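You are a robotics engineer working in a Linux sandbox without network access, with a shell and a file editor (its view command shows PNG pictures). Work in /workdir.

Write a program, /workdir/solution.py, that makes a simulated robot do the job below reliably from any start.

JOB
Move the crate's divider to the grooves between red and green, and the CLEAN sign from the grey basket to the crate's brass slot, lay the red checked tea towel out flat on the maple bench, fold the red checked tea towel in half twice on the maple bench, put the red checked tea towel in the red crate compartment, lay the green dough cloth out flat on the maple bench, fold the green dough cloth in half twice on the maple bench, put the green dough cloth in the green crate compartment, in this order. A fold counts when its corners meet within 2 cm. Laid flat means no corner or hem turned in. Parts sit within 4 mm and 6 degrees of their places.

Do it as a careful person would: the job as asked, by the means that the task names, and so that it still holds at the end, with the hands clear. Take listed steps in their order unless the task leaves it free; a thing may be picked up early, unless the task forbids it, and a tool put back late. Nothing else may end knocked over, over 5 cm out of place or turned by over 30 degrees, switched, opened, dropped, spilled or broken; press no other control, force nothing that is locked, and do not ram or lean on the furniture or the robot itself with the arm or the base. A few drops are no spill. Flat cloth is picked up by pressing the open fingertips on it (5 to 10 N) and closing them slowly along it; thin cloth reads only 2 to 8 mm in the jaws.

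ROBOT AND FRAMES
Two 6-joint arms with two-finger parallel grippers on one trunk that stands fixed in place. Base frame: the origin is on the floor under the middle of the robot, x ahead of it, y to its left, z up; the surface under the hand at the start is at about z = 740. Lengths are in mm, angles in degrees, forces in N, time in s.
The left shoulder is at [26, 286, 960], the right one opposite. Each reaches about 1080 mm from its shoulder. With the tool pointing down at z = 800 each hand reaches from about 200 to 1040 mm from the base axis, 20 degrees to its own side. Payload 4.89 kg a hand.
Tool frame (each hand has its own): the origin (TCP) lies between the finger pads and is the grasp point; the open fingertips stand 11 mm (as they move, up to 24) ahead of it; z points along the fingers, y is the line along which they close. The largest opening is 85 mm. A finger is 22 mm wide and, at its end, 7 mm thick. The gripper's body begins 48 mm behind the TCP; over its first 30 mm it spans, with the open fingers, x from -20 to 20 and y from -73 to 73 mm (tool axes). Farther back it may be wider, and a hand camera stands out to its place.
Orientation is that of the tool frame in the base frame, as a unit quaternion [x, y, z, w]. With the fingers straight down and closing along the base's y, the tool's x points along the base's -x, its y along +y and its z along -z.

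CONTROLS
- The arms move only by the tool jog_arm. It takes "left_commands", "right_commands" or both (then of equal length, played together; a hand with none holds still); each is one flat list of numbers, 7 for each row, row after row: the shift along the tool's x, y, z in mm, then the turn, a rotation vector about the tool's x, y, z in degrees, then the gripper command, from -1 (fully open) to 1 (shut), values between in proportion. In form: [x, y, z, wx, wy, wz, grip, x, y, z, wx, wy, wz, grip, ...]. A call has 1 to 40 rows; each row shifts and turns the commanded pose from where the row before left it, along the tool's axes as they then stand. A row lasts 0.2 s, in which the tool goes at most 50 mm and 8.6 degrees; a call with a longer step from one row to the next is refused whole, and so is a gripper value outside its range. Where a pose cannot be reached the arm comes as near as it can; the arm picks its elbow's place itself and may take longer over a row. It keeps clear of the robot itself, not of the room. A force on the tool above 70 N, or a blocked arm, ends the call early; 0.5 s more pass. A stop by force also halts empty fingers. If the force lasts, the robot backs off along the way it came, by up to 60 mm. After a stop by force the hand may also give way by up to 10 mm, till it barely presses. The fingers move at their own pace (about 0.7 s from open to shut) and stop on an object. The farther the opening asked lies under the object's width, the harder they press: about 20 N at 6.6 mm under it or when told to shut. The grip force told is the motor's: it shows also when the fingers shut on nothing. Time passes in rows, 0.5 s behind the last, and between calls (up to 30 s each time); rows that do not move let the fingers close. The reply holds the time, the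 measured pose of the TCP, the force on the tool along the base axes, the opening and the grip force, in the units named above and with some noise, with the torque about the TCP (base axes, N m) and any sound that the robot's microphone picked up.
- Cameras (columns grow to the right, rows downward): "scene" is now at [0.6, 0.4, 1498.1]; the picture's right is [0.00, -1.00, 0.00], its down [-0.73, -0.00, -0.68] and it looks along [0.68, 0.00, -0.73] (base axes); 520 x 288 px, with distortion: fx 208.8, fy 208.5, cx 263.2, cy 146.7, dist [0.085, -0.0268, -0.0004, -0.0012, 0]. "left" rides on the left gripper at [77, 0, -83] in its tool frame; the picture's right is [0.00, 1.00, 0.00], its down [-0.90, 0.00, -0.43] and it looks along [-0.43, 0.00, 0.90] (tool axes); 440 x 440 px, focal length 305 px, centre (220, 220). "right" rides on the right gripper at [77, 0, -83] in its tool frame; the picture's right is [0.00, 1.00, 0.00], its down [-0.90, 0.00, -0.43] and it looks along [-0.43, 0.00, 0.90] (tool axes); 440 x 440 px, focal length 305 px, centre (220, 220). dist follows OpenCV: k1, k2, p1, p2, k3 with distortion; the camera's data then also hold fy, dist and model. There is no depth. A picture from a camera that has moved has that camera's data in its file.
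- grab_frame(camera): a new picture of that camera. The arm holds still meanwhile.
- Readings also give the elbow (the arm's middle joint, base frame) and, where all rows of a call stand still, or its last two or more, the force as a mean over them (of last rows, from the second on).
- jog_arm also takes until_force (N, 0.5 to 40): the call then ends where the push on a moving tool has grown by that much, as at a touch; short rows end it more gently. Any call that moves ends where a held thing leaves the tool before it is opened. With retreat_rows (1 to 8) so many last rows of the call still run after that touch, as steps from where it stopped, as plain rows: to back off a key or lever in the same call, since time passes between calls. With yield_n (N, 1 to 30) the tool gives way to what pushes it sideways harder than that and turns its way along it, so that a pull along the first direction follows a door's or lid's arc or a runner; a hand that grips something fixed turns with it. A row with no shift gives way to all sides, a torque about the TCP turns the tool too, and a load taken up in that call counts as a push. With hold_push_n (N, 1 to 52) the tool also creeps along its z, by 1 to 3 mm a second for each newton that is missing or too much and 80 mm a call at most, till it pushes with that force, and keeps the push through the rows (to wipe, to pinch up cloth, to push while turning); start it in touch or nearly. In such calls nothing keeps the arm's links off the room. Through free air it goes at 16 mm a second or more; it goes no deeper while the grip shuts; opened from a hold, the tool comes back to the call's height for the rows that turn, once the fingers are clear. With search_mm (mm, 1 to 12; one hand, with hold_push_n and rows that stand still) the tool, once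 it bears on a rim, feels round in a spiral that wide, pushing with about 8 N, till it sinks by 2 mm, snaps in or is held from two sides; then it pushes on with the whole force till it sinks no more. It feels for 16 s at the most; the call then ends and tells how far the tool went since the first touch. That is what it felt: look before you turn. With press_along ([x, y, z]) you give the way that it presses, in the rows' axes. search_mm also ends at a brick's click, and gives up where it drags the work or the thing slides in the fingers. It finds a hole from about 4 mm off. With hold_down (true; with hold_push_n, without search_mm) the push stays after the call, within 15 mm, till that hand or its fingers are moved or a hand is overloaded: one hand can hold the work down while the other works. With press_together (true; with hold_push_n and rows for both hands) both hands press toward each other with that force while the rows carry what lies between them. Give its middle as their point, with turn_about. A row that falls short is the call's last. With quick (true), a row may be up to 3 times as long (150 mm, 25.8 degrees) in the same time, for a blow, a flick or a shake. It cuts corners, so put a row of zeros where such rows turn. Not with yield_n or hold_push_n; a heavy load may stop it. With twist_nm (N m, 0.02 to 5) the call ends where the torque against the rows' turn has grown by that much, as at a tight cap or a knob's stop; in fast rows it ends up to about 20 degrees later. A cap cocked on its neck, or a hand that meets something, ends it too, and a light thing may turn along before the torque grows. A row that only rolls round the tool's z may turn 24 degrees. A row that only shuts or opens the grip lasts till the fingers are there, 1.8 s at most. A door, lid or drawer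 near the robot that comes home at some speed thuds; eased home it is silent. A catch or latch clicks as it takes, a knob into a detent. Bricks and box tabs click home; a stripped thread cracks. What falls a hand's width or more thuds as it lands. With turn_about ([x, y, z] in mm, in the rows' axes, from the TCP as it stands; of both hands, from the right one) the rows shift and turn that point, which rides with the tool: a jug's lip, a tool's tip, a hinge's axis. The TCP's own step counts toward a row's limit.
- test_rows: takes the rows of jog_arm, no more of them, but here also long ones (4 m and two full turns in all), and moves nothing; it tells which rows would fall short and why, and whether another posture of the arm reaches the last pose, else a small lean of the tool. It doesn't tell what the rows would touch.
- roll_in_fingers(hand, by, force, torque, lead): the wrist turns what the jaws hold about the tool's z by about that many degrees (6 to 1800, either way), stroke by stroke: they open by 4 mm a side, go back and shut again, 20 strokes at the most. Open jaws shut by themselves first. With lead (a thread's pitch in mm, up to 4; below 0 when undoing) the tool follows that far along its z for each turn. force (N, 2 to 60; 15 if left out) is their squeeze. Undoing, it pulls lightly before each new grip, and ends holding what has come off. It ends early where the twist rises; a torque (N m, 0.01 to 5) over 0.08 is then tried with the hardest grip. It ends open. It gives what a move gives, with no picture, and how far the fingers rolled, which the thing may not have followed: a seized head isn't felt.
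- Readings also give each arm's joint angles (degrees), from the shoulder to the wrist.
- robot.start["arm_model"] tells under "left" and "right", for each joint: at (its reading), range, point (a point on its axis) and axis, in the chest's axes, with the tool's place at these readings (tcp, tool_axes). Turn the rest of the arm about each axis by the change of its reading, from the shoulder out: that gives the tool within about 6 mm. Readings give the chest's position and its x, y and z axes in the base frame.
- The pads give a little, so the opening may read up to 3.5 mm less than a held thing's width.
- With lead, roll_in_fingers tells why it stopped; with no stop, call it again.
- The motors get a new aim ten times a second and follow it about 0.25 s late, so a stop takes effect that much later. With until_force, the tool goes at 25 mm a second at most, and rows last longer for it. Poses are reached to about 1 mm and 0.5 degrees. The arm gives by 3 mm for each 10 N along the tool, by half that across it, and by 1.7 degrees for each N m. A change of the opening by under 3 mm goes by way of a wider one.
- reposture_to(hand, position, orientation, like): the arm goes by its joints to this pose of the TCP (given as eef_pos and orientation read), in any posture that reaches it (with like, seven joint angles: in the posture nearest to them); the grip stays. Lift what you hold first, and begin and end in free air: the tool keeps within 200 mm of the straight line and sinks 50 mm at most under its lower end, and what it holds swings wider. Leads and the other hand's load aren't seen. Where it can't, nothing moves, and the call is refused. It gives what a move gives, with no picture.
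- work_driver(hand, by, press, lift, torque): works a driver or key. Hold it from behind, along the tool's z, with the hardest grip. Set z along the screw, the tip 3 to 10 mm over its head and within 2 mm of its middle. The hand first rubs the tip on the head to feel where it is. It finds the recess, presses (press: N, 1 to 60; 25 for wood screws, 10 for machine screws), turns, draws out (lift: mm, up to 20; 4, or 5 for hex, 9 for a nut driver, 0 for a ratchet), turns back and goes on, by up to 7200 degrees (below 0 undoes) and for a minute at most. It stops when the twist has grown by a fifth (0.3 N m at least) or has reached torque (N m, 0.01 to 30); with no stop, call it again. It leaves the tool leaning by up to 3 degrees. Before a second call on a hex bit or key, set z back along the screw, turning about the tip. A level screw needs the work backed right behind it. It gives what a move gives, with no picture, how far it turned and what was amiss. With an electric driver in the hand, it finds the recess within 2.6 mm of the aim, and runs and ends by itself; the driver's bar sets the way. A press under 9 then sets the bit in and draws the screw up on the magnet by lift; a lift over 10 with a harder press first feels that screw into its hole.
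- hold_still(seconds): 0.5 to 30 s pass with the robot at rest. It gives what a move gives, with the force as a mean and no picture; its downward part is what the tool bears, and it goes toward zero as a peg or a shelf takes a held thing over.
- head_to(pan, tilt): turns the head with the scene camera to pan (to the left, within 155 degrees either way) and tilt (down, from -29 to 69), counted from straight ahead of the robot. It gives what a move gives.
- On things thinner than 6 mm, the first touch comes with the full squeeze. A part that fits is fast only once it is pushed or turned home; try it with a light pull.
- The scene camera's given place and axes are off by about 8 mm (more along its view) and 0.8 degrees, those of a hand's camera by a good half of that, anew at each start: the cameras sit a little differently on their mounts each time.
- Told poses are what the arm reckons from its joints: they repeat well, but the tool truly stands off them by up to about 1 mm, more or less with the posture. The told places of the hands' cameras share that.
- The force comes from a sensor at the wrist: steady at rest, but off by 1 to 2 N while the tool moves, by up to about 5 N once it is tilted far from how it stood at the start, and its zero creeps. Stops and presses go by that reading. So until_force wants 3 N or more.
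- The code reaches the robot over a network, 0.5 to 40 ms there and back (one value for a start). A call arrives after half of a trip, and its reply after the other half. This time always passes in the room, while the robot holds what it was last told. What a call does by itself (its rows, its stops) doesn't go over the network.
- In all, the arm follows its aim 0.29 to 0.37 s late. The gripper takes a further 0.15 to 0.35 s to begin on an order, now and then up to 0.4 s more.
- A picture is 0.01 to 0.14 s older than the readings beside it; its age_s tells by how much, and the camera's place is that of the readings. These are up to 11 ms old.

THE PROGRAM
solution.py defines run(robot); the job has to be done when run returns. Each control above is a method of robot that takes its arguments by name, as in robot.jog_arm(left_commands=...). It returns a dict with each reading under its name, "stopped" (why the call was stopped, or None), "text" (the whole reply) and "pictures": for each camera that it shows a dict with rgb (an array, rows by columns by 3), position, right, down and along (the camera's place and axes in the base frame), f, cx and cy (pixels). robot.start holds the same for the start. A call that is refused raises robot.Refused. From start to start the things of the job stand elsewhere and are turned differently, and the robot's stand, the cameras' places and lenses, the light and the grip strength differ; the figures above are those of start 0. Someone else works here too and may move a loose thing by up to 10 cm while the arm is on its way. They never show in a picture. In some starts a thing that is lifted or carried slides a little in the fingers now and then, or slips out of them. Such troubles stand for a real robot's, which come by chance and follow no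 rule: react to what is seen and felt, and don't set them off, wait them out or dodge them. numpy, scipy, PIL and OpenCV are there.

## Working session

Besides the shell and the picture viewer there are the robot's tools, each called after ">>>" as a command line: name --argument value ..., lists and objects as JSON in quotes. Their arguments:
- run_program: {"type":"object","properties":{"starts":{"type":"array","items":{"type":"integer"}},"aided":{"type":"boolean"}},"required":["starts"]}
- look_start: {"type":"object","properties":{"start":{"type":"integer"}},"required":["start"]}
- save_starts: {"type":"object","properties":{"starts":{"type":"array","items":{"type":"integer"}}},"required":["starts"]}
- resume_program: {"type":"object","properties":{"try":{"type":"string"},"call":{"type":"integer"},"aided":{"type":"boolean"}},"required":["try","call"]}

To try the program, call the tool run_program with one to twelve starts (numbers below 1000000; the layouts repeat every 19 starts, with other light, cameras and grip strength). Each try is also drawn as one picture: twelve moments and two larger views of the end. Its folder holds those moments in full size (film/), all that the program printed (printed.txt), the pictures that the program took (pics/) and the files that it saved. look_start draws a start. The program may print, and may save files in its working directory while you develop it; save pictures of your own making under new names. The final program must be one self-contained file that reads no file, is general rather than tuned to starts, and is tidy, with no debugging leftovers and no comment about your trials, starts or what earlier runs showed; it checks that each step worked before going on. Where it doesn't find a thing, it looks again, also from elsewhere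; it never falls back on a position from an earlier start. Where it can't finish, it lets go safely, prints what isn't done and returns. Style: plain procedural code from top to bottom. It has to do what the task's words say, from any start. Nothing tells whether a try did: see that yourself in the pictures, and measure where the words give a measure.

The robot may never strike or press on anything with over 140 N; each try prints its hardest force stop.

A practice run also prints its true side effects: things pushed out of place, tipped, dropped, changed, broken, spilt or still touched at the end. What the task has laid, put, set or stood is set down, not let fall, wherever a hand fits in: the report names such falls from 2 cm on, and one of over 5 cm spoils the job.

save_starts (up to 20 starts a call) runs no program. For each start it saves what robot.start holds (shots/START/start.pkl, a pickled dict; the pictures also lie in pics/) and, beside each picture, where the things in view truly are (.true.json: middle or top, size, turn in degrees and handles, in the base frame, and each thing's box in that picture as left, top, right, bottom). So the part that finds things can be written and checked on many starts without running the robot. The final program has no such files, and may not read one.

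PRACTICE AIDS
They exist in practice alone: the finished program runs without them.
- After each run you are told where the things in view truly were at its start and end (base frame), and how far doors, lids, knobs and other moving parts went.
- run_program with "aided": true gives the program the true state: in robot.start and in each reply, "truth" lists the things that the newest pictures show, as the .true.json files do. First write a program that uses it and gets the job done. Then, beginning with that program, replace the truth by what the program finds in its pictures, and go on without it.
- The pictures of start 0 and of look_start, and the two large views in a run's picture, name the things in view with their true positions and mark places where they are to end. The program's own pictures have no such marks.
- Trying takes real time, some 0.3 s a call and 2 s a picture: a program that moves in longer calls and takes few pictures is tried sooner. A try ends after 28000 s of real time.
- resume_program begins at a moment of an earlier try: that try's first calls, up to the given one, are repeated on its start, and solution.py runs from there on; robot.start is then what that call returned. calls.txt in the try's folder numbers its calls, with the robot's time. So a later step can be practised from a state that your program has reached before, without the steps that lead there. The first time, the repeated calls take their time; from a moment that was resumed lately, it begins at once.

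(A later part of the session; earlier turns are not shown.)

View /workdir/v/m.png

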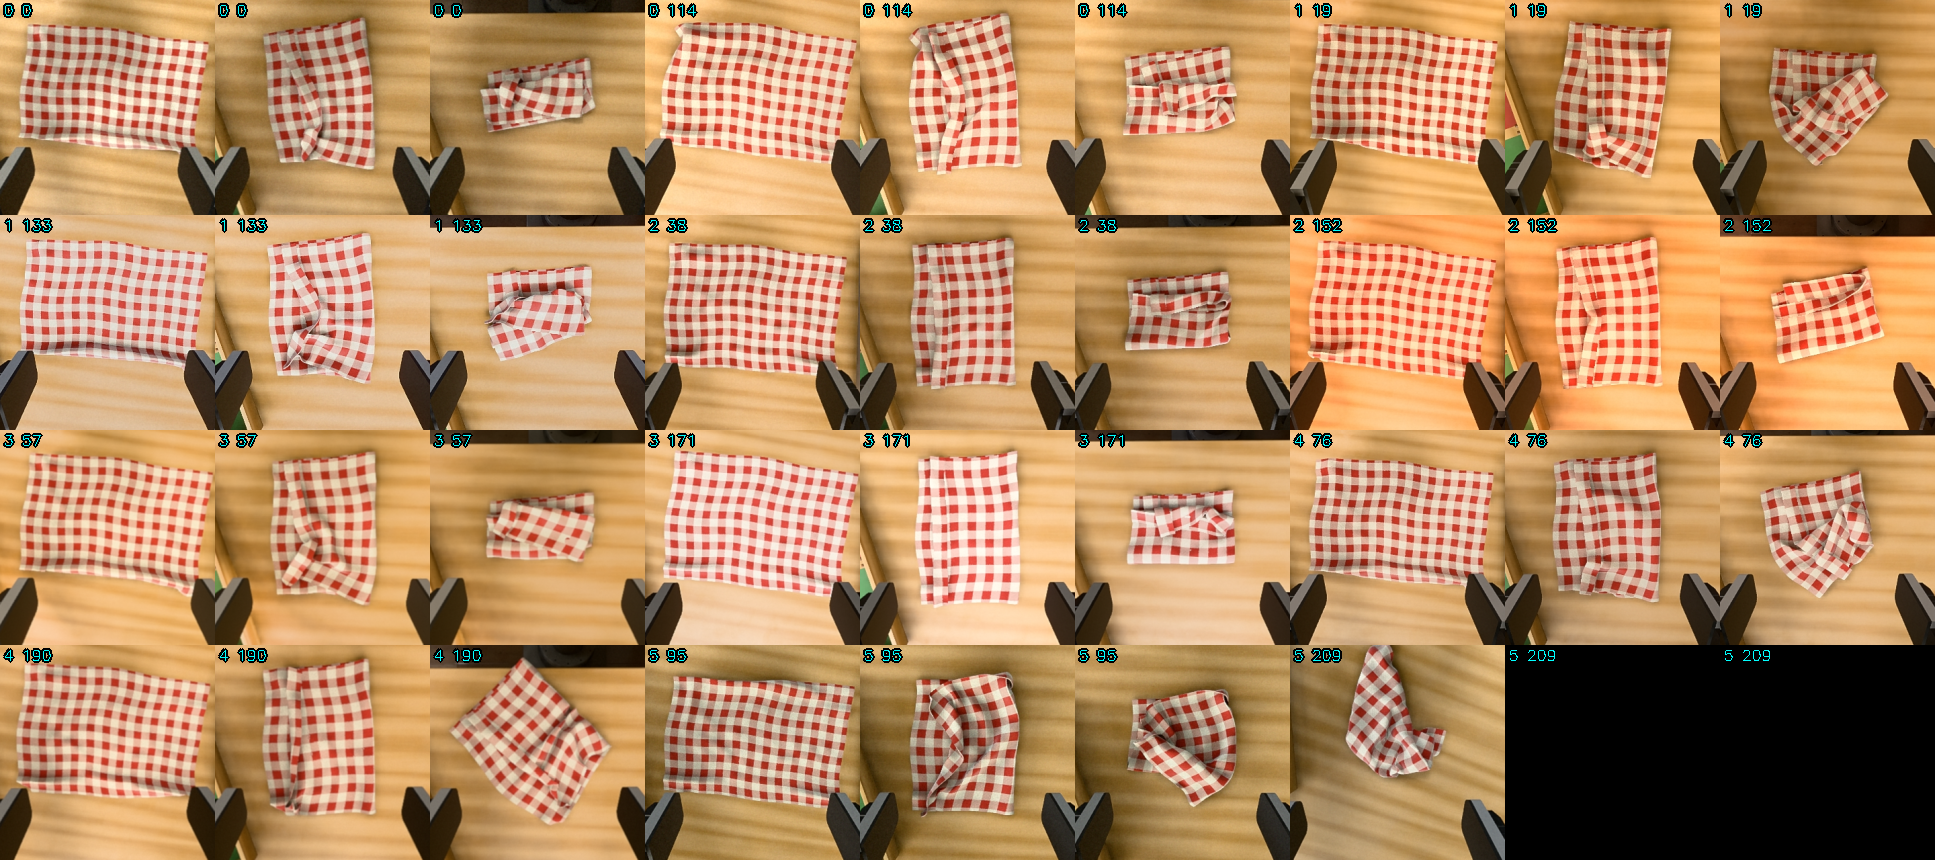

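```bash
cd /workdir
grep -v pic runs/009_start171/log.txt | cut -c1-190 | sed -n 14,30p; grep -h pinched runs/009*/log.txt | grep -v == | sed 's/np.float64//g; s/pinched//' | paste - - - - | cut -c1-200; grep -B2 stopped runs/009_start209/log.txt | cut -c1-250
```

```text
  #12 jog 3r 3s t=30 l [478.9, 126.2, 860.2] F[0.2, -0.1, -0.1] o40.3 g0.2 r [478.8, -229.5, 859.7] F[0.2, 0.2, 0.6] o39.9 g0.1  
  #15 jog 12r 4s t=33 l [501.0, 300.5, 1000.0] F[-0.2, -0.3, -0.3] o40.3 g0.1 r [607.7, -61.2, 1130.0] F[0.7, 1.6, 1.1] o84.8 g0.1  
== first t=33 real=128 open 0.82 top 775.0 [[701, 151, 741], [508, 143, 743], [461, -249, 741], [684, -270, 743]] sides [193, 395, 224, 421] diag 466 449
  #17 jog 18r 5s t=38 l [672.5, 138.6, 769.4] F[0.1, -0.3, 0.2] o38.4 g0.0 r [656.9, -254.6, 770.2] F[0.6, 0.6, 0.6] o38.4 g0.1  
  #18 jog 14r 10s t=42 l [655.5, 139.6, 765.1] F[1.0, 0.0, 6.7] o2.7 g14.4 r [640.3, -253.6, 765.4] F[1.2, 0.4, 6.9] o2.3 g43.7  
pinched [(2.7, 14.4, 765.1), (2.3, 43.7, 765.4)]
  #19 jog 11r 10s t=45 l [468.9, 141.5, 1067.3] F[0.1, -0.2, -0.4] o2.7 g15.0 r [469.6, -251.2, 1067.5] F[-0.1, 0.6, -0.1] o2.3 g44.5  
  #20 jog 17r 17s t=49 l [751.2, 141.8, 769.5] F[0.1, 0.0, 0.3] o2.7 g14.5 r [750.8, -251.7, 769.3] F[-0.5, 0.9, 0.7] o2.3 g43.7  
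  #21 jog 1r 4s t=50 l [751.3, 141.7, 769.5] F[-0.1, 0.2, 0.2] o60.1 g0.1 r [750.6, -251.7, 769.3] F[-0.2, 0.2, 0.2] o60.5 g0.1  
  #22 jog 4r 2s t=52 l [751.1, 141.8, 859.4] F[-0.4, -0.3, -0.1] o60.1 g0.0 r [751.0, -251.8, 860.0] F[0.0, 0.6, 0.2] o60.5 g0.1  
  #25 jog 12r 3s t=55 l [499.9, 299.7, 1000.0] F[0.2, -0.1, 0.1] o60.1 g0.1 r [695.6, -75.0, 1106.4] F[1.1, 0.9, 1.3] o85.3 g0.1  ['right hand out of reach, approached as far as the ']
== flat t=55 real=182 open 1.0 top 751.0 [[786, 153, 741], [496, 152, 741], [499, -266, 746], [787, -262, 741]] sides [290, 418, 288, 415] diag 508 506
  #27 jog 12r 5s t=59 l [510.0, 125.2, 770.3] F[0.0, 0.0, 0.3] o38.0 g0.0 r [771.1, 124.3, 770.6] F[0.1, 0.3, 0.2] o38.0 g0.0  
  #28 jog 14r 15s t=63 l [510.6, 107.1, 765.2] F[0.9, -0.9, 6.7] o2.7 g14.2 r [771.7, 106.2, 765.4] F[-2.1, -0.3, 8.9] o2.3 g16.9  
pinched [(2.7, 14.2, 765.2), (2.3, 16.9, 765.4)]
== fold1 pinched t=63 real=201 open 0.95 top 755.0 [[792, 119, 741], [498, 122, 741], [499, -266, 746], [787, -262, 741]] sides [294, 388, 288, 381] diag 484 481
  #29 jog 18r 17s t=67 l [512.2, -187.0, 835.5] F[0.2, 0.3, 0.4] o2.3 g14.2 r [773.2, -183.2, 834.6] F[0.2, -0.2, 0.8] o2.3 g16.7  
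 [(5.6, 2.8, (769.6)), (7.6, 7.9, (771.3))]	 [(2.8, 8.5, 765.6), (2.8, 4.6, 765.8)]	 [(2.8, 8.5, 765.7), (3.6, 5.0, 767.0)]	 [(2.8, 19.9, 766.2), (2.8, 6.7, 766.5)]
 [(2.4, 35.7, (768.9)), (8.4, 18.3, (773.1))]	 [(2.8, 16.5, 764.8), (2.8, 13.9, 765.7)]	 [(2.8, 14.2, 764.8), (2.8, 8.4, 766.0)]	 [(3.5, 36.4, 766.1), (2.8, 14.6, 765.9)]
 [(2.4, 38.7, (770.0)), (5.9, 7.3, (771.8))]	 [(2.7, 13.2, 766.1), (2.7, 13.7, 765.8)]	 [(2.7, 5.2, 766.1), (2.4, 14.2, 766.8)]	 [(2.7, 13.8, 766.6), (0.8, 38.8, 766.4)]
 [(4.7, 3.2, (769.5)), (2.9, 23.2, (771.4))]	 [(2.9, 10.7, 765.4), (3.2, 4.0, 765.4)]	 [(2.9, 6.4, 765.4), (2.9, 8.8, 765.7)]	 [(4.3, 22.6, 766.2), (2.9, 8.9, 765.6)]
 [(2.3, 44.2, (769.2)), (4.4, 5.4, (771.0))]	 [(2.7, 14.4, 765.1), (2.3, 43.7, 765.4)]	 [(2.7, 14.2, 765.2), (2.3, 16.9, 765.4)]	 [(2.7, 16.0, 766.7), (2.1, 43.6, 765.6)]
 [(2.5, 27.1, (769.3)), (4.5, 27.0, (771.3))]	 [(2.8, 5.6, 765.4), (2.8, 9.6, 765.8)]	 [(3.2, 3.5, 765.6), (2.8, 5.2, 766.1)]	 [(2.5, 7.8, 765.6), (1.2, 0.8, 766.3)]
 [(2.4, 31.7, (769.7)), (3.6, 31.9, (770.7))]	 [(2.8, 13.2, 765.8), (2.4, 21.2, 765.5)]	 [(2.4, 16.8, 765.8), (2.8, 10.7, 765.9)]	 [(6.8, 23.1, 766.2), (0.0, 1.4, 766.1)]
 [(6.8, 4.0, (770.2)), (5.7, 2.7, (770.9))]	 [(0.0, 22.3, 765.3), (5.7, 19.9, 767.2)]	 [(5.2, 3.5, (770.3)), (2.8, 21.4, (770.1))]	 [(3.2, 4.5, 766.2), (2.4, 21.3, 764.4)]
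 [(2.8, 3.4, 766.1), (2.8, 8.9, 764.2)]	 [(2.8, 4.6, 767.4), (4.0, 3.3, 764.4)]	 [(2.4, 37.0, (769.7)), (6.5, 4.6, (771.0))]	 [(2.4, 36.2, 765.5), (2.7, 7.8, 765.7)]
 [(2.7, 10.0, 765.5), (2.7, 4.0, 766.3)]	 [(6.8, 22.9, 766.1), (4.1, 6.1, 766.9)]	 [(4.8, 2.3, (769.5)), (2.2, 21.9, (771.3))]	 [(4.1, 2.9, 765.6), (3.0, 9.2, 765.5)]
 [(3.0, 5.9, 765.2), (3.0, 8.0, 765.6)]	 [(6.7, 10.4, 766.6), (1.1, 0.2, 766.4)]	 [(2.4, 41.8, (769.6)), (6.5, 5.4, (770.8))]	 [(2.7, 15.0, 765.7), (2.7, 14.2, 765.1)]
 [(7.3, 26.9, 765.9), (1.1, 37.5, 764.8)]	 [(0.0, 2.8, 766.6), (2.7, 11.0, 765.0)]		
  #2 jog 15r 57s t=16 l [662.8, 393.9, 770.2] F[-0.1, -0.4, 6.7] o6.8 g4.0 r [671.6, 213.6, 770.9] F[-0.8, 0.6, 7.1] o5.7 g2.7  
pinched [(6.8, 4.0, np.float64(770.2)), (5.7, 2.7, np.float64(770.9))]
  #3 jog 11r 7s t=17 l [664.2, 397.3, 828.9] F[0.0, 2.0, -1.0] o0.0 g21.4 r [673.8, 213.2, 826.9] F[1.3, -0.4, -1.7] o2.4 g29.0 stopped in row 4 (left hand): the held thing left the tool; the comman 
```

```bash
cd /workdir && ls && ls src exp && cat src/a_motion.py
```

```text
exp
last.sh
mont.py
pics
runs
shots
solution.py
src
start0
v
exp:
base0.py
c1.py
c2.py
dbg.py
e1.py
e2.py
e3.py
e4.py
e5.py
e6.py
e7.py

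src:
a_motion.py
"""Refit the linen crate (divider, CLEAN sign), then lay out, fold and stow two cloths."""
import itertools

import cv2
import numpy as np
from scipy import ndimage, optimize
from scipy.spatial.transform import Rotation

HANDS = ("left", "right")
UP = np.array([0.0, 0.0, 1.0])
OPEN = 85.0
state = {}


# ---------------------------------------------------------------- geometry

def unit(v):
    return np.asarray(v, float) / max(np.linalg.norm(v), 1e-9)


def way(angle):
    """Level unit vector for a heading in degrees."""
    return np.array([np.cos(np.radians(angle)), np.sin(np.radians(angle))])


def heading(v):
    return float(np.degrees(np.arctan2(v[1], v[0])))


def wrap(angle):
    return (angle + 180.0) % 360.0 - 180.0


def across(v):
    return np.array([-v[1], v[0]])


def at(xy, z):
    return np.array([xy[0], xy[1], z], float)


def gap(a, b):
    return float(np.linalg.norm(np.subtract(a, b)))


def turn(vector):
    """Rotation matrix of a rotation vector in degrees."""
    return cv2.Rodrigues(np.radians(np.asarray(vector, float)))[0]


def turn_between(first, second):
    """Rotation vector in degrees, in the axes of the first orientation, that leads to the second."""
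    return Rotation.from_matrix(first.T @ second).as_rotvec(degrees=True)


def tool(yaw=0.0, lean=0.0, toward=0.0):
    """Orientation of a hand whose camera faces `yaw` and whose fingers lean toward a heading."""
    tip = at(-across(way(toward)) * lean, 0)
    return turn(tip) @ turn(UP * yaw) @ np.diag([-1.0, 1.0, -1.0])


# ---------------------------------------------------------------- the arms' reach

def measure_arm(model, chest):
    """Link lengths of one arm, from the model that the robot tells."""
    point, axis, tcp = np.array(model["point"]), np.array(model["axis"]), np.array(model["tcp"])

    def link(a, b):
        return np.linalg.norm(np.cross(b - a, axis[1]))

    wrist = point[5] + axis[5] * ((tcp - point[5]) @ axis[5])
    return {"base": point[0] + chest, "upper": link(point[1], point[3]), "fore": link(point[3], point[4]),
            "aside": (wrist - point[0]) @ axis[1], "wrist": link(point[4], wrist), "hand": gap(wrist, tcp)}


def posture(hand, position, orientation):
    """Elbow bend, wrist roll and the arm's joints in space for a pose; None if it is out of reach."""
    arm = state["arms"][hand]
    fingers = orientation[:, 2]
    wrist = position - arm["hand"] * fingers
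    out = wrist - arm["base"]
    radius = np.hypot(out[0], out[1])
    if radius < abs(arm["aside"]) + 90:
        return None
    swing = heading(out) - np.degrees(np.arcsin(arm["aside"] / radius))
    ahead, side = at(way(swing), 0), at(way(swing + 90), 0)
    if abs(fingers @ side) > 0.93:
        return None
    link = unit(np.cross(fingers, side))
    knuckle = wrist - arm["wrist"] * link - arm["aside"] * side
    span = knuckle - arm["base"]
    cosine = (span @ span - arm["upper"] ** 2 - arm["fore"] ** 2) / (2 * arm["upper"] * arm["fore"])
    if not -0.93 < cosine < 0.985:
        return None
    bend = np.arccos(cosine)
    rise = np.arctan2(span[2], span @ ahead) + np.arctan2(arm["fore"] * np.sin(bend),
                                                          arm["upper"] + arm["fore"] * cosine)
    elbow = arm["base"] + arm["upper"] * (np.cos(rise) * ahead + np.sin(rise) * UP)
    roll = np.degrees(np.arctan2(-orientation[:, 1] @ link, -orientation[:, 0] @ link))
    return {"bend": np.degrees(bend), "roll": roll,
            "joints": [elbow, knuckle, wrist - arm["wrist"] * link, wrist, position - 70 * fingers]}


# ---------------------------------------------------------------- moving

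def pose(hand):
    reply = state["reply"]
    return np.array(reply[hand + "_eef_pos"], float), Rotation.from_quat(reply[hand + "_orientation"]).as_matrix()


def opening(hand):
    return state["reply"][hand + "_opening"]


def force(hand):
    return np.array(state["reply"][hand + "_wrist_force"], float)


def grip_value(width):
    return float(np.clip(1 - 2 * width / OPEN, -1, 1))


def play(rows, **options):
    """Send rows for one or both hands, in as many calls as they need. Tells why it stopped, or None."""
    count = len(next(iter(rows.values())))
    for first in range(0, count, 40):
        commands = {hand + "_commands": [float(x) for row in some[first:first + 40] for x in row]
                    for hand, some in rows.items()}
        state["reply"] = state["robot"].jog_arm(**commands, **options)
        if state["reply"]["stopped"]:
            break
    return state["reply"]["stopped"]


def move(paths, speed=220.0, rest=0, **options):
    """Lead hands together through waypoints (position, orientation, opening); None keeps a value."""
    now = {hand: pose(hand) for hand in paths}
    rows = {hand: [] for hand in paths}
    for index in range(max(map(len, paths.values()))):
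        legs, count = {}, 1
        for hand, path in paths.items():
            position, orientation, width = path[index] if index < len(path) else (None, None, None)
            here, facing = now[hand]
            position = here if position is None else position
            orientation = facing if orientation is None else orientation
            spin = turn_between(facing, orientation)
            legs[hand] = (position - here, facing, spin)
            now[hand] = (position, orientation)
            if width is not None:
                state["width"][hand] = width
            count = max(count, int(np.ceil(max(gap(position, here) / (0.2 * speed), np.linalg.norm(spin) / 8.4))))
        for hand, (shift, facing, spin) in legs.items():
            for step in range(count):
                axes = facing @ turn(spin * step / count)
                rows[hand].append([*(axes.T @ shift / count), *(spin / count), grip_value(state["width"][hand])])
    for hand in paths:
        rows[hand] += [[0.0] * 6 + [grip_value(state["width"][hand])]] * rest
    return play(rows, **options)


def set_jaws(widths, steps=1, rest=2, **options):
    """Bring the fingers of hands that stand still to new openings, over a number of rows."""
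    rows = {}
    for hand, width in widths.items():
        ramp = list(np.linspace(state["width"][hand], width, steps + 1)[1:]) + [width] * rest
        rows[hand] = [[0.0] * 6 + [grip_value(w)] for w in ramp]
        state["width"][hand] = width
    return play(rows, **options)


def wake(robot):
    """Note what the robot tells of itself at the start."""
    start = robot.start
    state.clear()
    state.update(robot=robot, reply=start, width={hand: OPEN for hand in HANDS})
    state["arms"] = {hand: measure_arm(start["arm_model"][hand], np.array(start["chest position"]))
                     for hand in HANDS}
```

```bash
cd /workdir && cat exp/dbg.py exp/c1.py exp/c2.py exp/e7.py; cat mont.py last.sh
```

```text
# ---- development aids
import time, pickle, os, sys
ARM_MODEL={'left': {'at': [14.47, 18.26, 0.0, 79.54, 97.82, 89.97, 14.44], 'range': [[-170.0, 170.0], [-95.0, 112.0], [0.0, 0.0], [2.0, 164.0], [-66.0, 273.0], [-170.0, 170.0], [-175.0, 175.0]], 'point': [[60.0, 420.0, 0.0], [25.5, 286.4, 0.0], [25.5, 286.4, 0.0], [187.2, 380.0, 403.6], [563.2, 282.9, 350.4], [531.5, 160.0, 350.4], [628.4, 134.9, 250.5]], 'axis': [[0.0, 0.0, -1.0], [0.2498, 0.9683, 0.0], [0.0, 0.0, 0.0], [0.2498, 0.9683, 0.0], [-0.2498, -0.9683, 0.0], [0.9683, -0.2498, 0.0005], [-0.0003, 0.0007, 1.0]], 'slides': [False, False, False, False, False, False, False], 'tcp': [628.4, 134.8, 108.4], 'tool_axes': [[-1.0, 0.0005, -0.0003], [0.0005, 1.0, -0.0007], [0.0003, -0.0007, -1.0]]}, 'right': {'at': [-4.58, -6.0, 0.0, 110.67, 104.7, 89.98, -4.6], 'range': [[-170.0, 170.0], [-95.0, 112.0], [0.0, 0.0], [2.0, 164.0], [-66.0, 273.0], [-170.0, 170.0], [-175.0, 175.0]], 'point': [[60.0, -420.0, 0.0], [71.0, -282.4, 0.0], [71.0, -282.4, 0.0], [16.3, -409.5, 422.7], [394.3, -439.8, 323.4], [404.4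, -313.2, 323.4], [504.1, -321.1, 223.4]], 'axis': [[0.0, 0.0, 1.0], [0.0798, 0.9968, 0.0], [0.0, 0.0, 0.0], [0.0798, 0.9968, 0.0], [-0.0798, -0.9968, 0.0], [-0.9968, 0.0798, -0.0004], [0.0004, 0.0002, -1.0]], 'slides': [False, False, False, False, False, False, False], 'tcp': [504.2, -321.1, 81.4], 'tool_axes': [[-1.0, -0.0004, -0.0004], [-0.0004, 1.0, 0.0002], [0.0004, 0.0002, -1.0]]}}
D={'n':0,'calls':0,'truth':{},'t0':time.time(),'verbose':True}
np.set_printoptions(precision=1,suppress=True,linewidth=200)
class Spy:
    def __init__(s,r):
        s.r=r; s.start=dict(r.start); s.Refused=r.Refused
        s.start.setdefault('arm_model',ARM_MODEL); s.keep(s.start)
        if 'left_eef_pos' not in s.start: s.start.update({k:v for k,v in s.hold_still(seconds=0.5).items() if k!='pictures'})
    def keep(s,o):
        for t in o.get('truth') or []: D['truth'][t['name']]=t
    def __getattr__(s,n):
        def f(**k):
            t0=time.time(); o=getattr(s.r,n)(**k); s.keep(o); D['calls']+=1
            if n=='grab_frame':
                c=k['camera']; p=dict(o['pictures'][c]); p['truth']=o.get('truth'); p['cam']=c
                p['poses']={h:pose(h) for h in HANDS}; p['open']={h:opening(h) for h in HANDS}
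                p['state']={a:b for a,b in state.items() if a not in('robot','reply')}
                p['who']=[sys._getframe(i).f_code.co_name for i in (1,2,3)]
                pickle.dump(p,open('p%03d_%s.pkl'%(D['calls'],c),'wb'))
                if D['verbose']: print('  #%d pic %s'%(D['calls'],c))
            elif n=='jog_arm' and (D['verbose'] or o['stopped']):
                hs=[h for h in HANDS if h+'_commands' in k]
                extra={a:b for a,b in o.items() if not a.startswith(('left_','right_','chest','head','left joints','right joints')) and a not in('text','truth','pictures','clock','stopped')}
                print('  #%d jog %dr %.0fs t=%.0f'%(D['calls'],len(k[hs[0]+'_commands'])//7,time.time()-t0,o['clock']),*['%s %s F%s o%s g%s'%(h[0],o[h+'_eef_pos'],o[h+'_wrist_force'],o[h+'_opening'],o[h+'_gripper_force']) for h in hs],(o['stopped'] or '')[:70],[a[:50] for a in extra if not a.startswith('stopped')] or '')
            return o
        return f
def dwake(robot):
    robot=Spy(robot); wake(robot)
    for h in HANDS: state['width'][h]=0.0 if robot.start[h+'_gripper_force']>3 else min(85,robot.start[h+'_opening'])
    return robot
def T(n):
    return [v for k,v in D['truth'].items() if n in k][0]
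def snap(c): return state['robot'].grab_frame(camera=c)['pictures'][c]
def tell(n):
    if D['truth']: print('  TRUTH',{k:v for k,v in T(n).items() if k not in('box','corners')})
def variant():
    return int(np.argmin([gap(p,state['robot'].start['left_eef_pos']) for p in [[628.4, 134.8, 1068.5], [600.3, 233.2, 1030.5], [543.5, 136.8, 1027.5], [630.9, 188.4, 1074.5], [628.2, 204.2, 1002.9], [554.3, 215.7, 988.9], [530.4, 179.8, 995.0], [544.7, 133.7, 1014.6], [544.3, 133.6, 1072.3], [628.3, 208.9, 1020.6], [627.1, 226.9, 1059.6], [540.0, 151.4, 1050.5]]]))
import builtins, json
def print(*a,**k):
    with open('log.txt','a') as f: builtins.print(*a,file=f)
def rec(**k):
    with open('rec.jsonl','a') as f: f.write(json.dumps(k,default=lambda x:np.asarray(x).tolist())+'\n')
def C(n='towel'): return np.array(T(n)['own_corners'])
def near_yaw(y,want): return y if abs(wrap(y-want))<=90 else wrap(y+180)
def pinch2(g,w,z=740,steps=4,push=7,near=False):
    if near: move({h:[(at(p,815),R,w),(at(p,z+30),R,w)] for h,(p,R) in g.items()})
    else: move({h:[(at(pose(h)[0],max(pose(h)[0][2],870)),None,w),(at((pose(h)[0][:2]+p)/2,900),tool(-25 if h=='left' else 25),w),(at(p,860),R,w),(at(p,z+30),R,w)] for h,(p,R) in g.items()})
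    rows=[[0.]*6+[grip_value(x)] for x in [w]*4+list(np.linspace(w,0,steps+1)[1:])+[0,0,0]]
    for h in g: state['width'][h]=0
    play({h:rows for h in g},hold_push_n=push)
    print('pinched',[(opening(h),state['reply'][h+'_gripper_force'],pose(h)[0][2]) for h in g])
def report(tag,n='towel'):
    c=C(n); t=T(n)
    print('==',tag,'t=%.0f real=%.0f'%(state['reply']['clock'],time.time()-D['t0']),'open',t['lies_open'],'top',t['top_z'],c.astype(int).tolist(),'sides',[round(gap(c[i],c[i-3])) for i in range(4)],'diag',round(gap(c[0],c[2])),round(gap(c[1],c[3])))
def overview(n='towel',z=1130):
    move({h:[(at(pose(h)[0],860),None,None)] for h in HANDS},speed=150); snap('left'); snap('right')
    c=T(n)['centre']
    move({'left':[(at((500,300),1000),tool(0),None)],'right':[(at((c[0]+50,c[1]),z),tool(0,-25),85)]}); snap('right')
def from_basket(x=720):
    b=T('basket'); u=way(b['yaw']+90); v=across(u); o=np.array(b['centre'][:2]); a=heading(u)
    pl=o+u*40+v*90; pr=o+u*36-v*92
    pinch2({'left':(pl,tool(a-90)),'right':(pr,tool(a+90))},42,z=748,steps=8)
    y=-50
    def both(x,d,z): return {'left':[(at((x,y+d),z),tool(-90),None)],'right':[(at((x,y-d),z),tool(90),None)]}
    move({'left':[(at(pl,950),None,None),(at((600,330),1110),None,None)],'right':[(at(pr,950),None,None),(at((600,60),1110),None,None)]})
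    move(both(x,160,1110)); move(both(x,168,1050))
    for d in range(174,200,4):
        move(both(x,d,1050),speed=50,rest=0)
        if force('right')[1]-force('left')[1]>2: break
    move(both(x,d-4,1010)); move(both(x-250,d-4,785),speed=150)
    set_jaws({'left':40,'right':40},rest=0); overview(); report('first')
def grasps(cl,cr,inward,V):
    e=unit(cl-cr); g={}
    for h,c,s in (('left',cl,-e),('right',cr,e)):
        p=c+s*V['side']+inward*V['perp']
        close=unit(inward*np.cos(np.radians(V['ang']))+s*np.sin(np.radians(V['ang'])))
        yaw=heading(close)+90
        yaw=near_yaw(yaw,heading(s)) if abs(abs(wrap(yaw-heading(s)))-90)>20 and abs(heading(s))<135 else near_yaw(yaw,-30 if h=='left' else 30)
        g[h]=(p,tool(yaw))
    return g
def release(V,hs=HANDS):
    if V['press']:
        rows=[[0.]*6+[grip_value(x)] for x in [0]*4+list(np.linspace(0,V['w'],4)[1:])]
        for h in hs: state['width'][h]=V['w']
        play({h:rows for h in hs},hold_push_n=V['press'])
    else: set_jaws({h:V['w'] for h in hs},rest=1)
def fold(g,tg,V,zend=772):
    P={}
    for h in g:
        a,b=g[h][0],tg[h]; L=gap(a,b)
        P[h]=[(at(a+(b-a)*s,zend+L*z),None,None) for s,z in ((.07,.14),(.25,.33),(.5,.40),(.75,.31),(.93,.13),(1,.03),(1,0))]
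    move(P,speed=130)
def edge_grips(cl,cr,inw,w=38,off=9,lat=14):
    e=unit(cl-cr); g={}
    for h,c,s in (('left',cl,-e),('right',cr,e)):
        yaw=heading(s) if abs(heading(s))<135 else heading(-s)
        g[h]=(c+s*lat+inw*(off+w/2),tool(yaw))
    return g
def pinch3(g,inw,w,steps=5,push=7,z=740):
    move({h:[(at(pose(h)[0],max(pose(h)[0][2],850)),None,w),(at((pose(h)[0][:2]+p)/2,900),tool(-25 if h=='left' else 25),w),(at(p,850),R,w),(at(p,z+31),R,w)] for h,(p,R) in g.items()})
    rows={}
    for h in g:
        d=g[h][1].T@at(inw*(w-3)/2/steps,0); state['width'][h]=0
        rows[h]=[[0]*6+[grip_value(w)]]*4+[[*d,0,0,0,grip_value(x)] for x in np.linspace(w,0,steps+1)[1:]]+[[0]*6+[1]]*5
    play(rows,hold_push_n=push)
    print('pinched',[(opening(h),state['reply'][h+'_gripper_force'],float(pose(h)[0][2])) for h in g])
def drag(P,z=740,push=2):
    move({h:[(at(pose(h)[0],max(pose(h)[0][2],815)),None,None),(at(p,815),None,0),(at(p,z+29),None,0)] for h,(p,d) in P.items()})
    play({h:[[0]*6+[1]]*4+[[*(pose(h)[1].T@at(d/4,0)),0,0,0,1]]*4 for h,(p,d) in P.items()},hold_push_n=push)
    move({h:[(at(pose(h)[0],830),None,None)] for h in P},speed=150)
def make_flat():
    from_basket(730)
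    c=C()[:,:2]; inw=across(unit(c[0]-c[3])); g=edge_grips(c[0],c[3],inw); pinch3(g,inw,38)
    d=gap(g['left'][0],g['right'][0])/2
    def both(*pts): return {h:[(at((x,-55+s*d),z),tool(-90*s),None) for x,z in pts] for h,s in (('left',1),('right',-1))}
    move(both((560,950),(470,1070)),speed=180)
    move(both((480,1020),(720,790),(750,775),(750,769)),speed=150)
    set_jaws({h:60 for h in HANDS},rest=0); overview(); report('flat')
def fold3(a,b,ta,tb,V,tag,z=740):
    w=V.get('w',38); inw=unit(ta+tb-a-b); g=edge_grips(a,b,inw,w); pinch3(g,inw,w,z=z,push=V.get('push',7)); report(tag+' pinched')
    t=edge_grips(ta,tb,-inw,w*2-2); P={}
    tl=V['tilt']; zend=z+24+V['h']
    for h in g:
        p,q=pose(h)[0][:2],t[h][0]; L=gap(p,q); P[h]=[]
        for s,zz,k in ((.1,.15,0),(.28,.33,0),(.5,.42,.3),(.72,.33,.7),(.9,.15,1),(1,0,1)):
            R=turn(at(across(inw)*tl*k,0))@g[h][1]
            P[h].append((at(p+(q-p)*s,z+V['h']+L*zz)-R[:,2]*24,R,None))
    move({h:P[h][:5] for h in P},speed=130); snap('left'); snap('right'); snap('scene')
    move({h:P[h][5:] for h in P},speed=80); report(tag+' held'); snap('left'); snap('right')
    if V['fwd']: move({h:[(pose(h)[0]+turn(at(across(inw)*tl,0))@at(inw*V['fwd'],0),None,V['open'])] for h in g},speed=70,rest=1)
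    else: set_jaws({h:V['open'] for h in g},rest=1)
    snap('left'); snap('right'); report(tag+' open')
    if V['sweep']: move({h:[(pose(h)[0]+at(inw*V['sweep'],0),None,None)] for h in g},speed=70)
    overview(z=1050); report(tag)
VS=[dict(tilt=0,h=8,open=45,fwd=0,sweep=0),dict(tilt=0,h=8,open=60,fwd=30,sweep=0),dict(tilt=0,h=7,open=30,fwd=15,sweep=45),dict(tilt=0,h=25,open=60,fwd=0,sweep=0),
    dict(tilt=35,h=12,open=30,fwd=-15,sweep=45),dict(tilt=0,h=8,open=60,fwd=30,sweep=0,w=30)]
def run(robot):
    robot=dwake(robot); V=VS[variant()%6]; print(V)
    make_flat()
    if T('towel')['lies_open']<.9: return
    c=C()[:,:2]; fold3(c[1],c[0],c[2],c[3],V,'fold1')
    c=C()[:,:2]; far=c[3]; nr=c[2]; inw=unit(nr-far); e=-across(inw)*200
    fold3(far+e,far,nr+e,nr,V,'fold2',z=742)
    c=C()[:,:2]; m=np.array(T('towel')['centre'][:2]); p=c[3]+unit(m-c[3])*20
    move({'right':[(at(p,850),tool(0),0)]})
    drag({'right':(p,unit(c[3]-m)*14)},z=746); overview(z=1000); report('dragged')
import sys,pickle,cv2,numpy as np,os
def load(f):
    if f.endswith('.pkl'): return pickle.load(open(f,'rb'))['rgb'][...,::-1].copy()
    return cv2.imread(f)
def mont(ims,out,cols=4,size=480,names=None):
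    T=[]
    for i,im in enumerate(ims):
        s=size/max(im.shape[:2]); im=cv2.resize(im,None,fx=s,fy=s,interpolation=cv2.INTER_CUBIC if s>1 else cv2.INTER_AREA)
        if im.ndim==2: im=cv2.cvtColor(im,cv2.COLOR_GRAY2BGR)
        if names:
            cv2.putText(im,names[i],(3,15),0,.5,(0,0,0),3);cv2.putText(im,names[i],(3,15),0,.5,(255,255,0),1)
        T.append(im)
    H=max(t.shape[0] for t in T); W=max(t.shape[1] for t in T)
    T=[np.pad(t,((0,H-t.shape[0]),(0,W-t.shape[1]),(0,0))) for t in T]
    cols=min(cols,len(T))
    while len(T)%cols: T.append(np.zeros_like(T[0]))
    cv2.imwrite(out,np.vstack([np.hstack(T[i:i+cols]) for i in range(0,len(T),cols)]))
if __name__=='__main__':
    fs=sys.argv[3:]
    mont([load(f) for f in fs],'/workdir/v/m.png',int(sys.argv[1]),int(sys.argv[2]),[os.path.basename(f)[:-4] for f in fs])
#!/bin/bash
# usage: last.sh COLS SIZE [glob]
cd /workdir; d=$(ls -d runs/*|tail -1); echo $d; date; python3 mont.py ${1:-4} ${2:-480} $d/${3:-p*}.pkl
```

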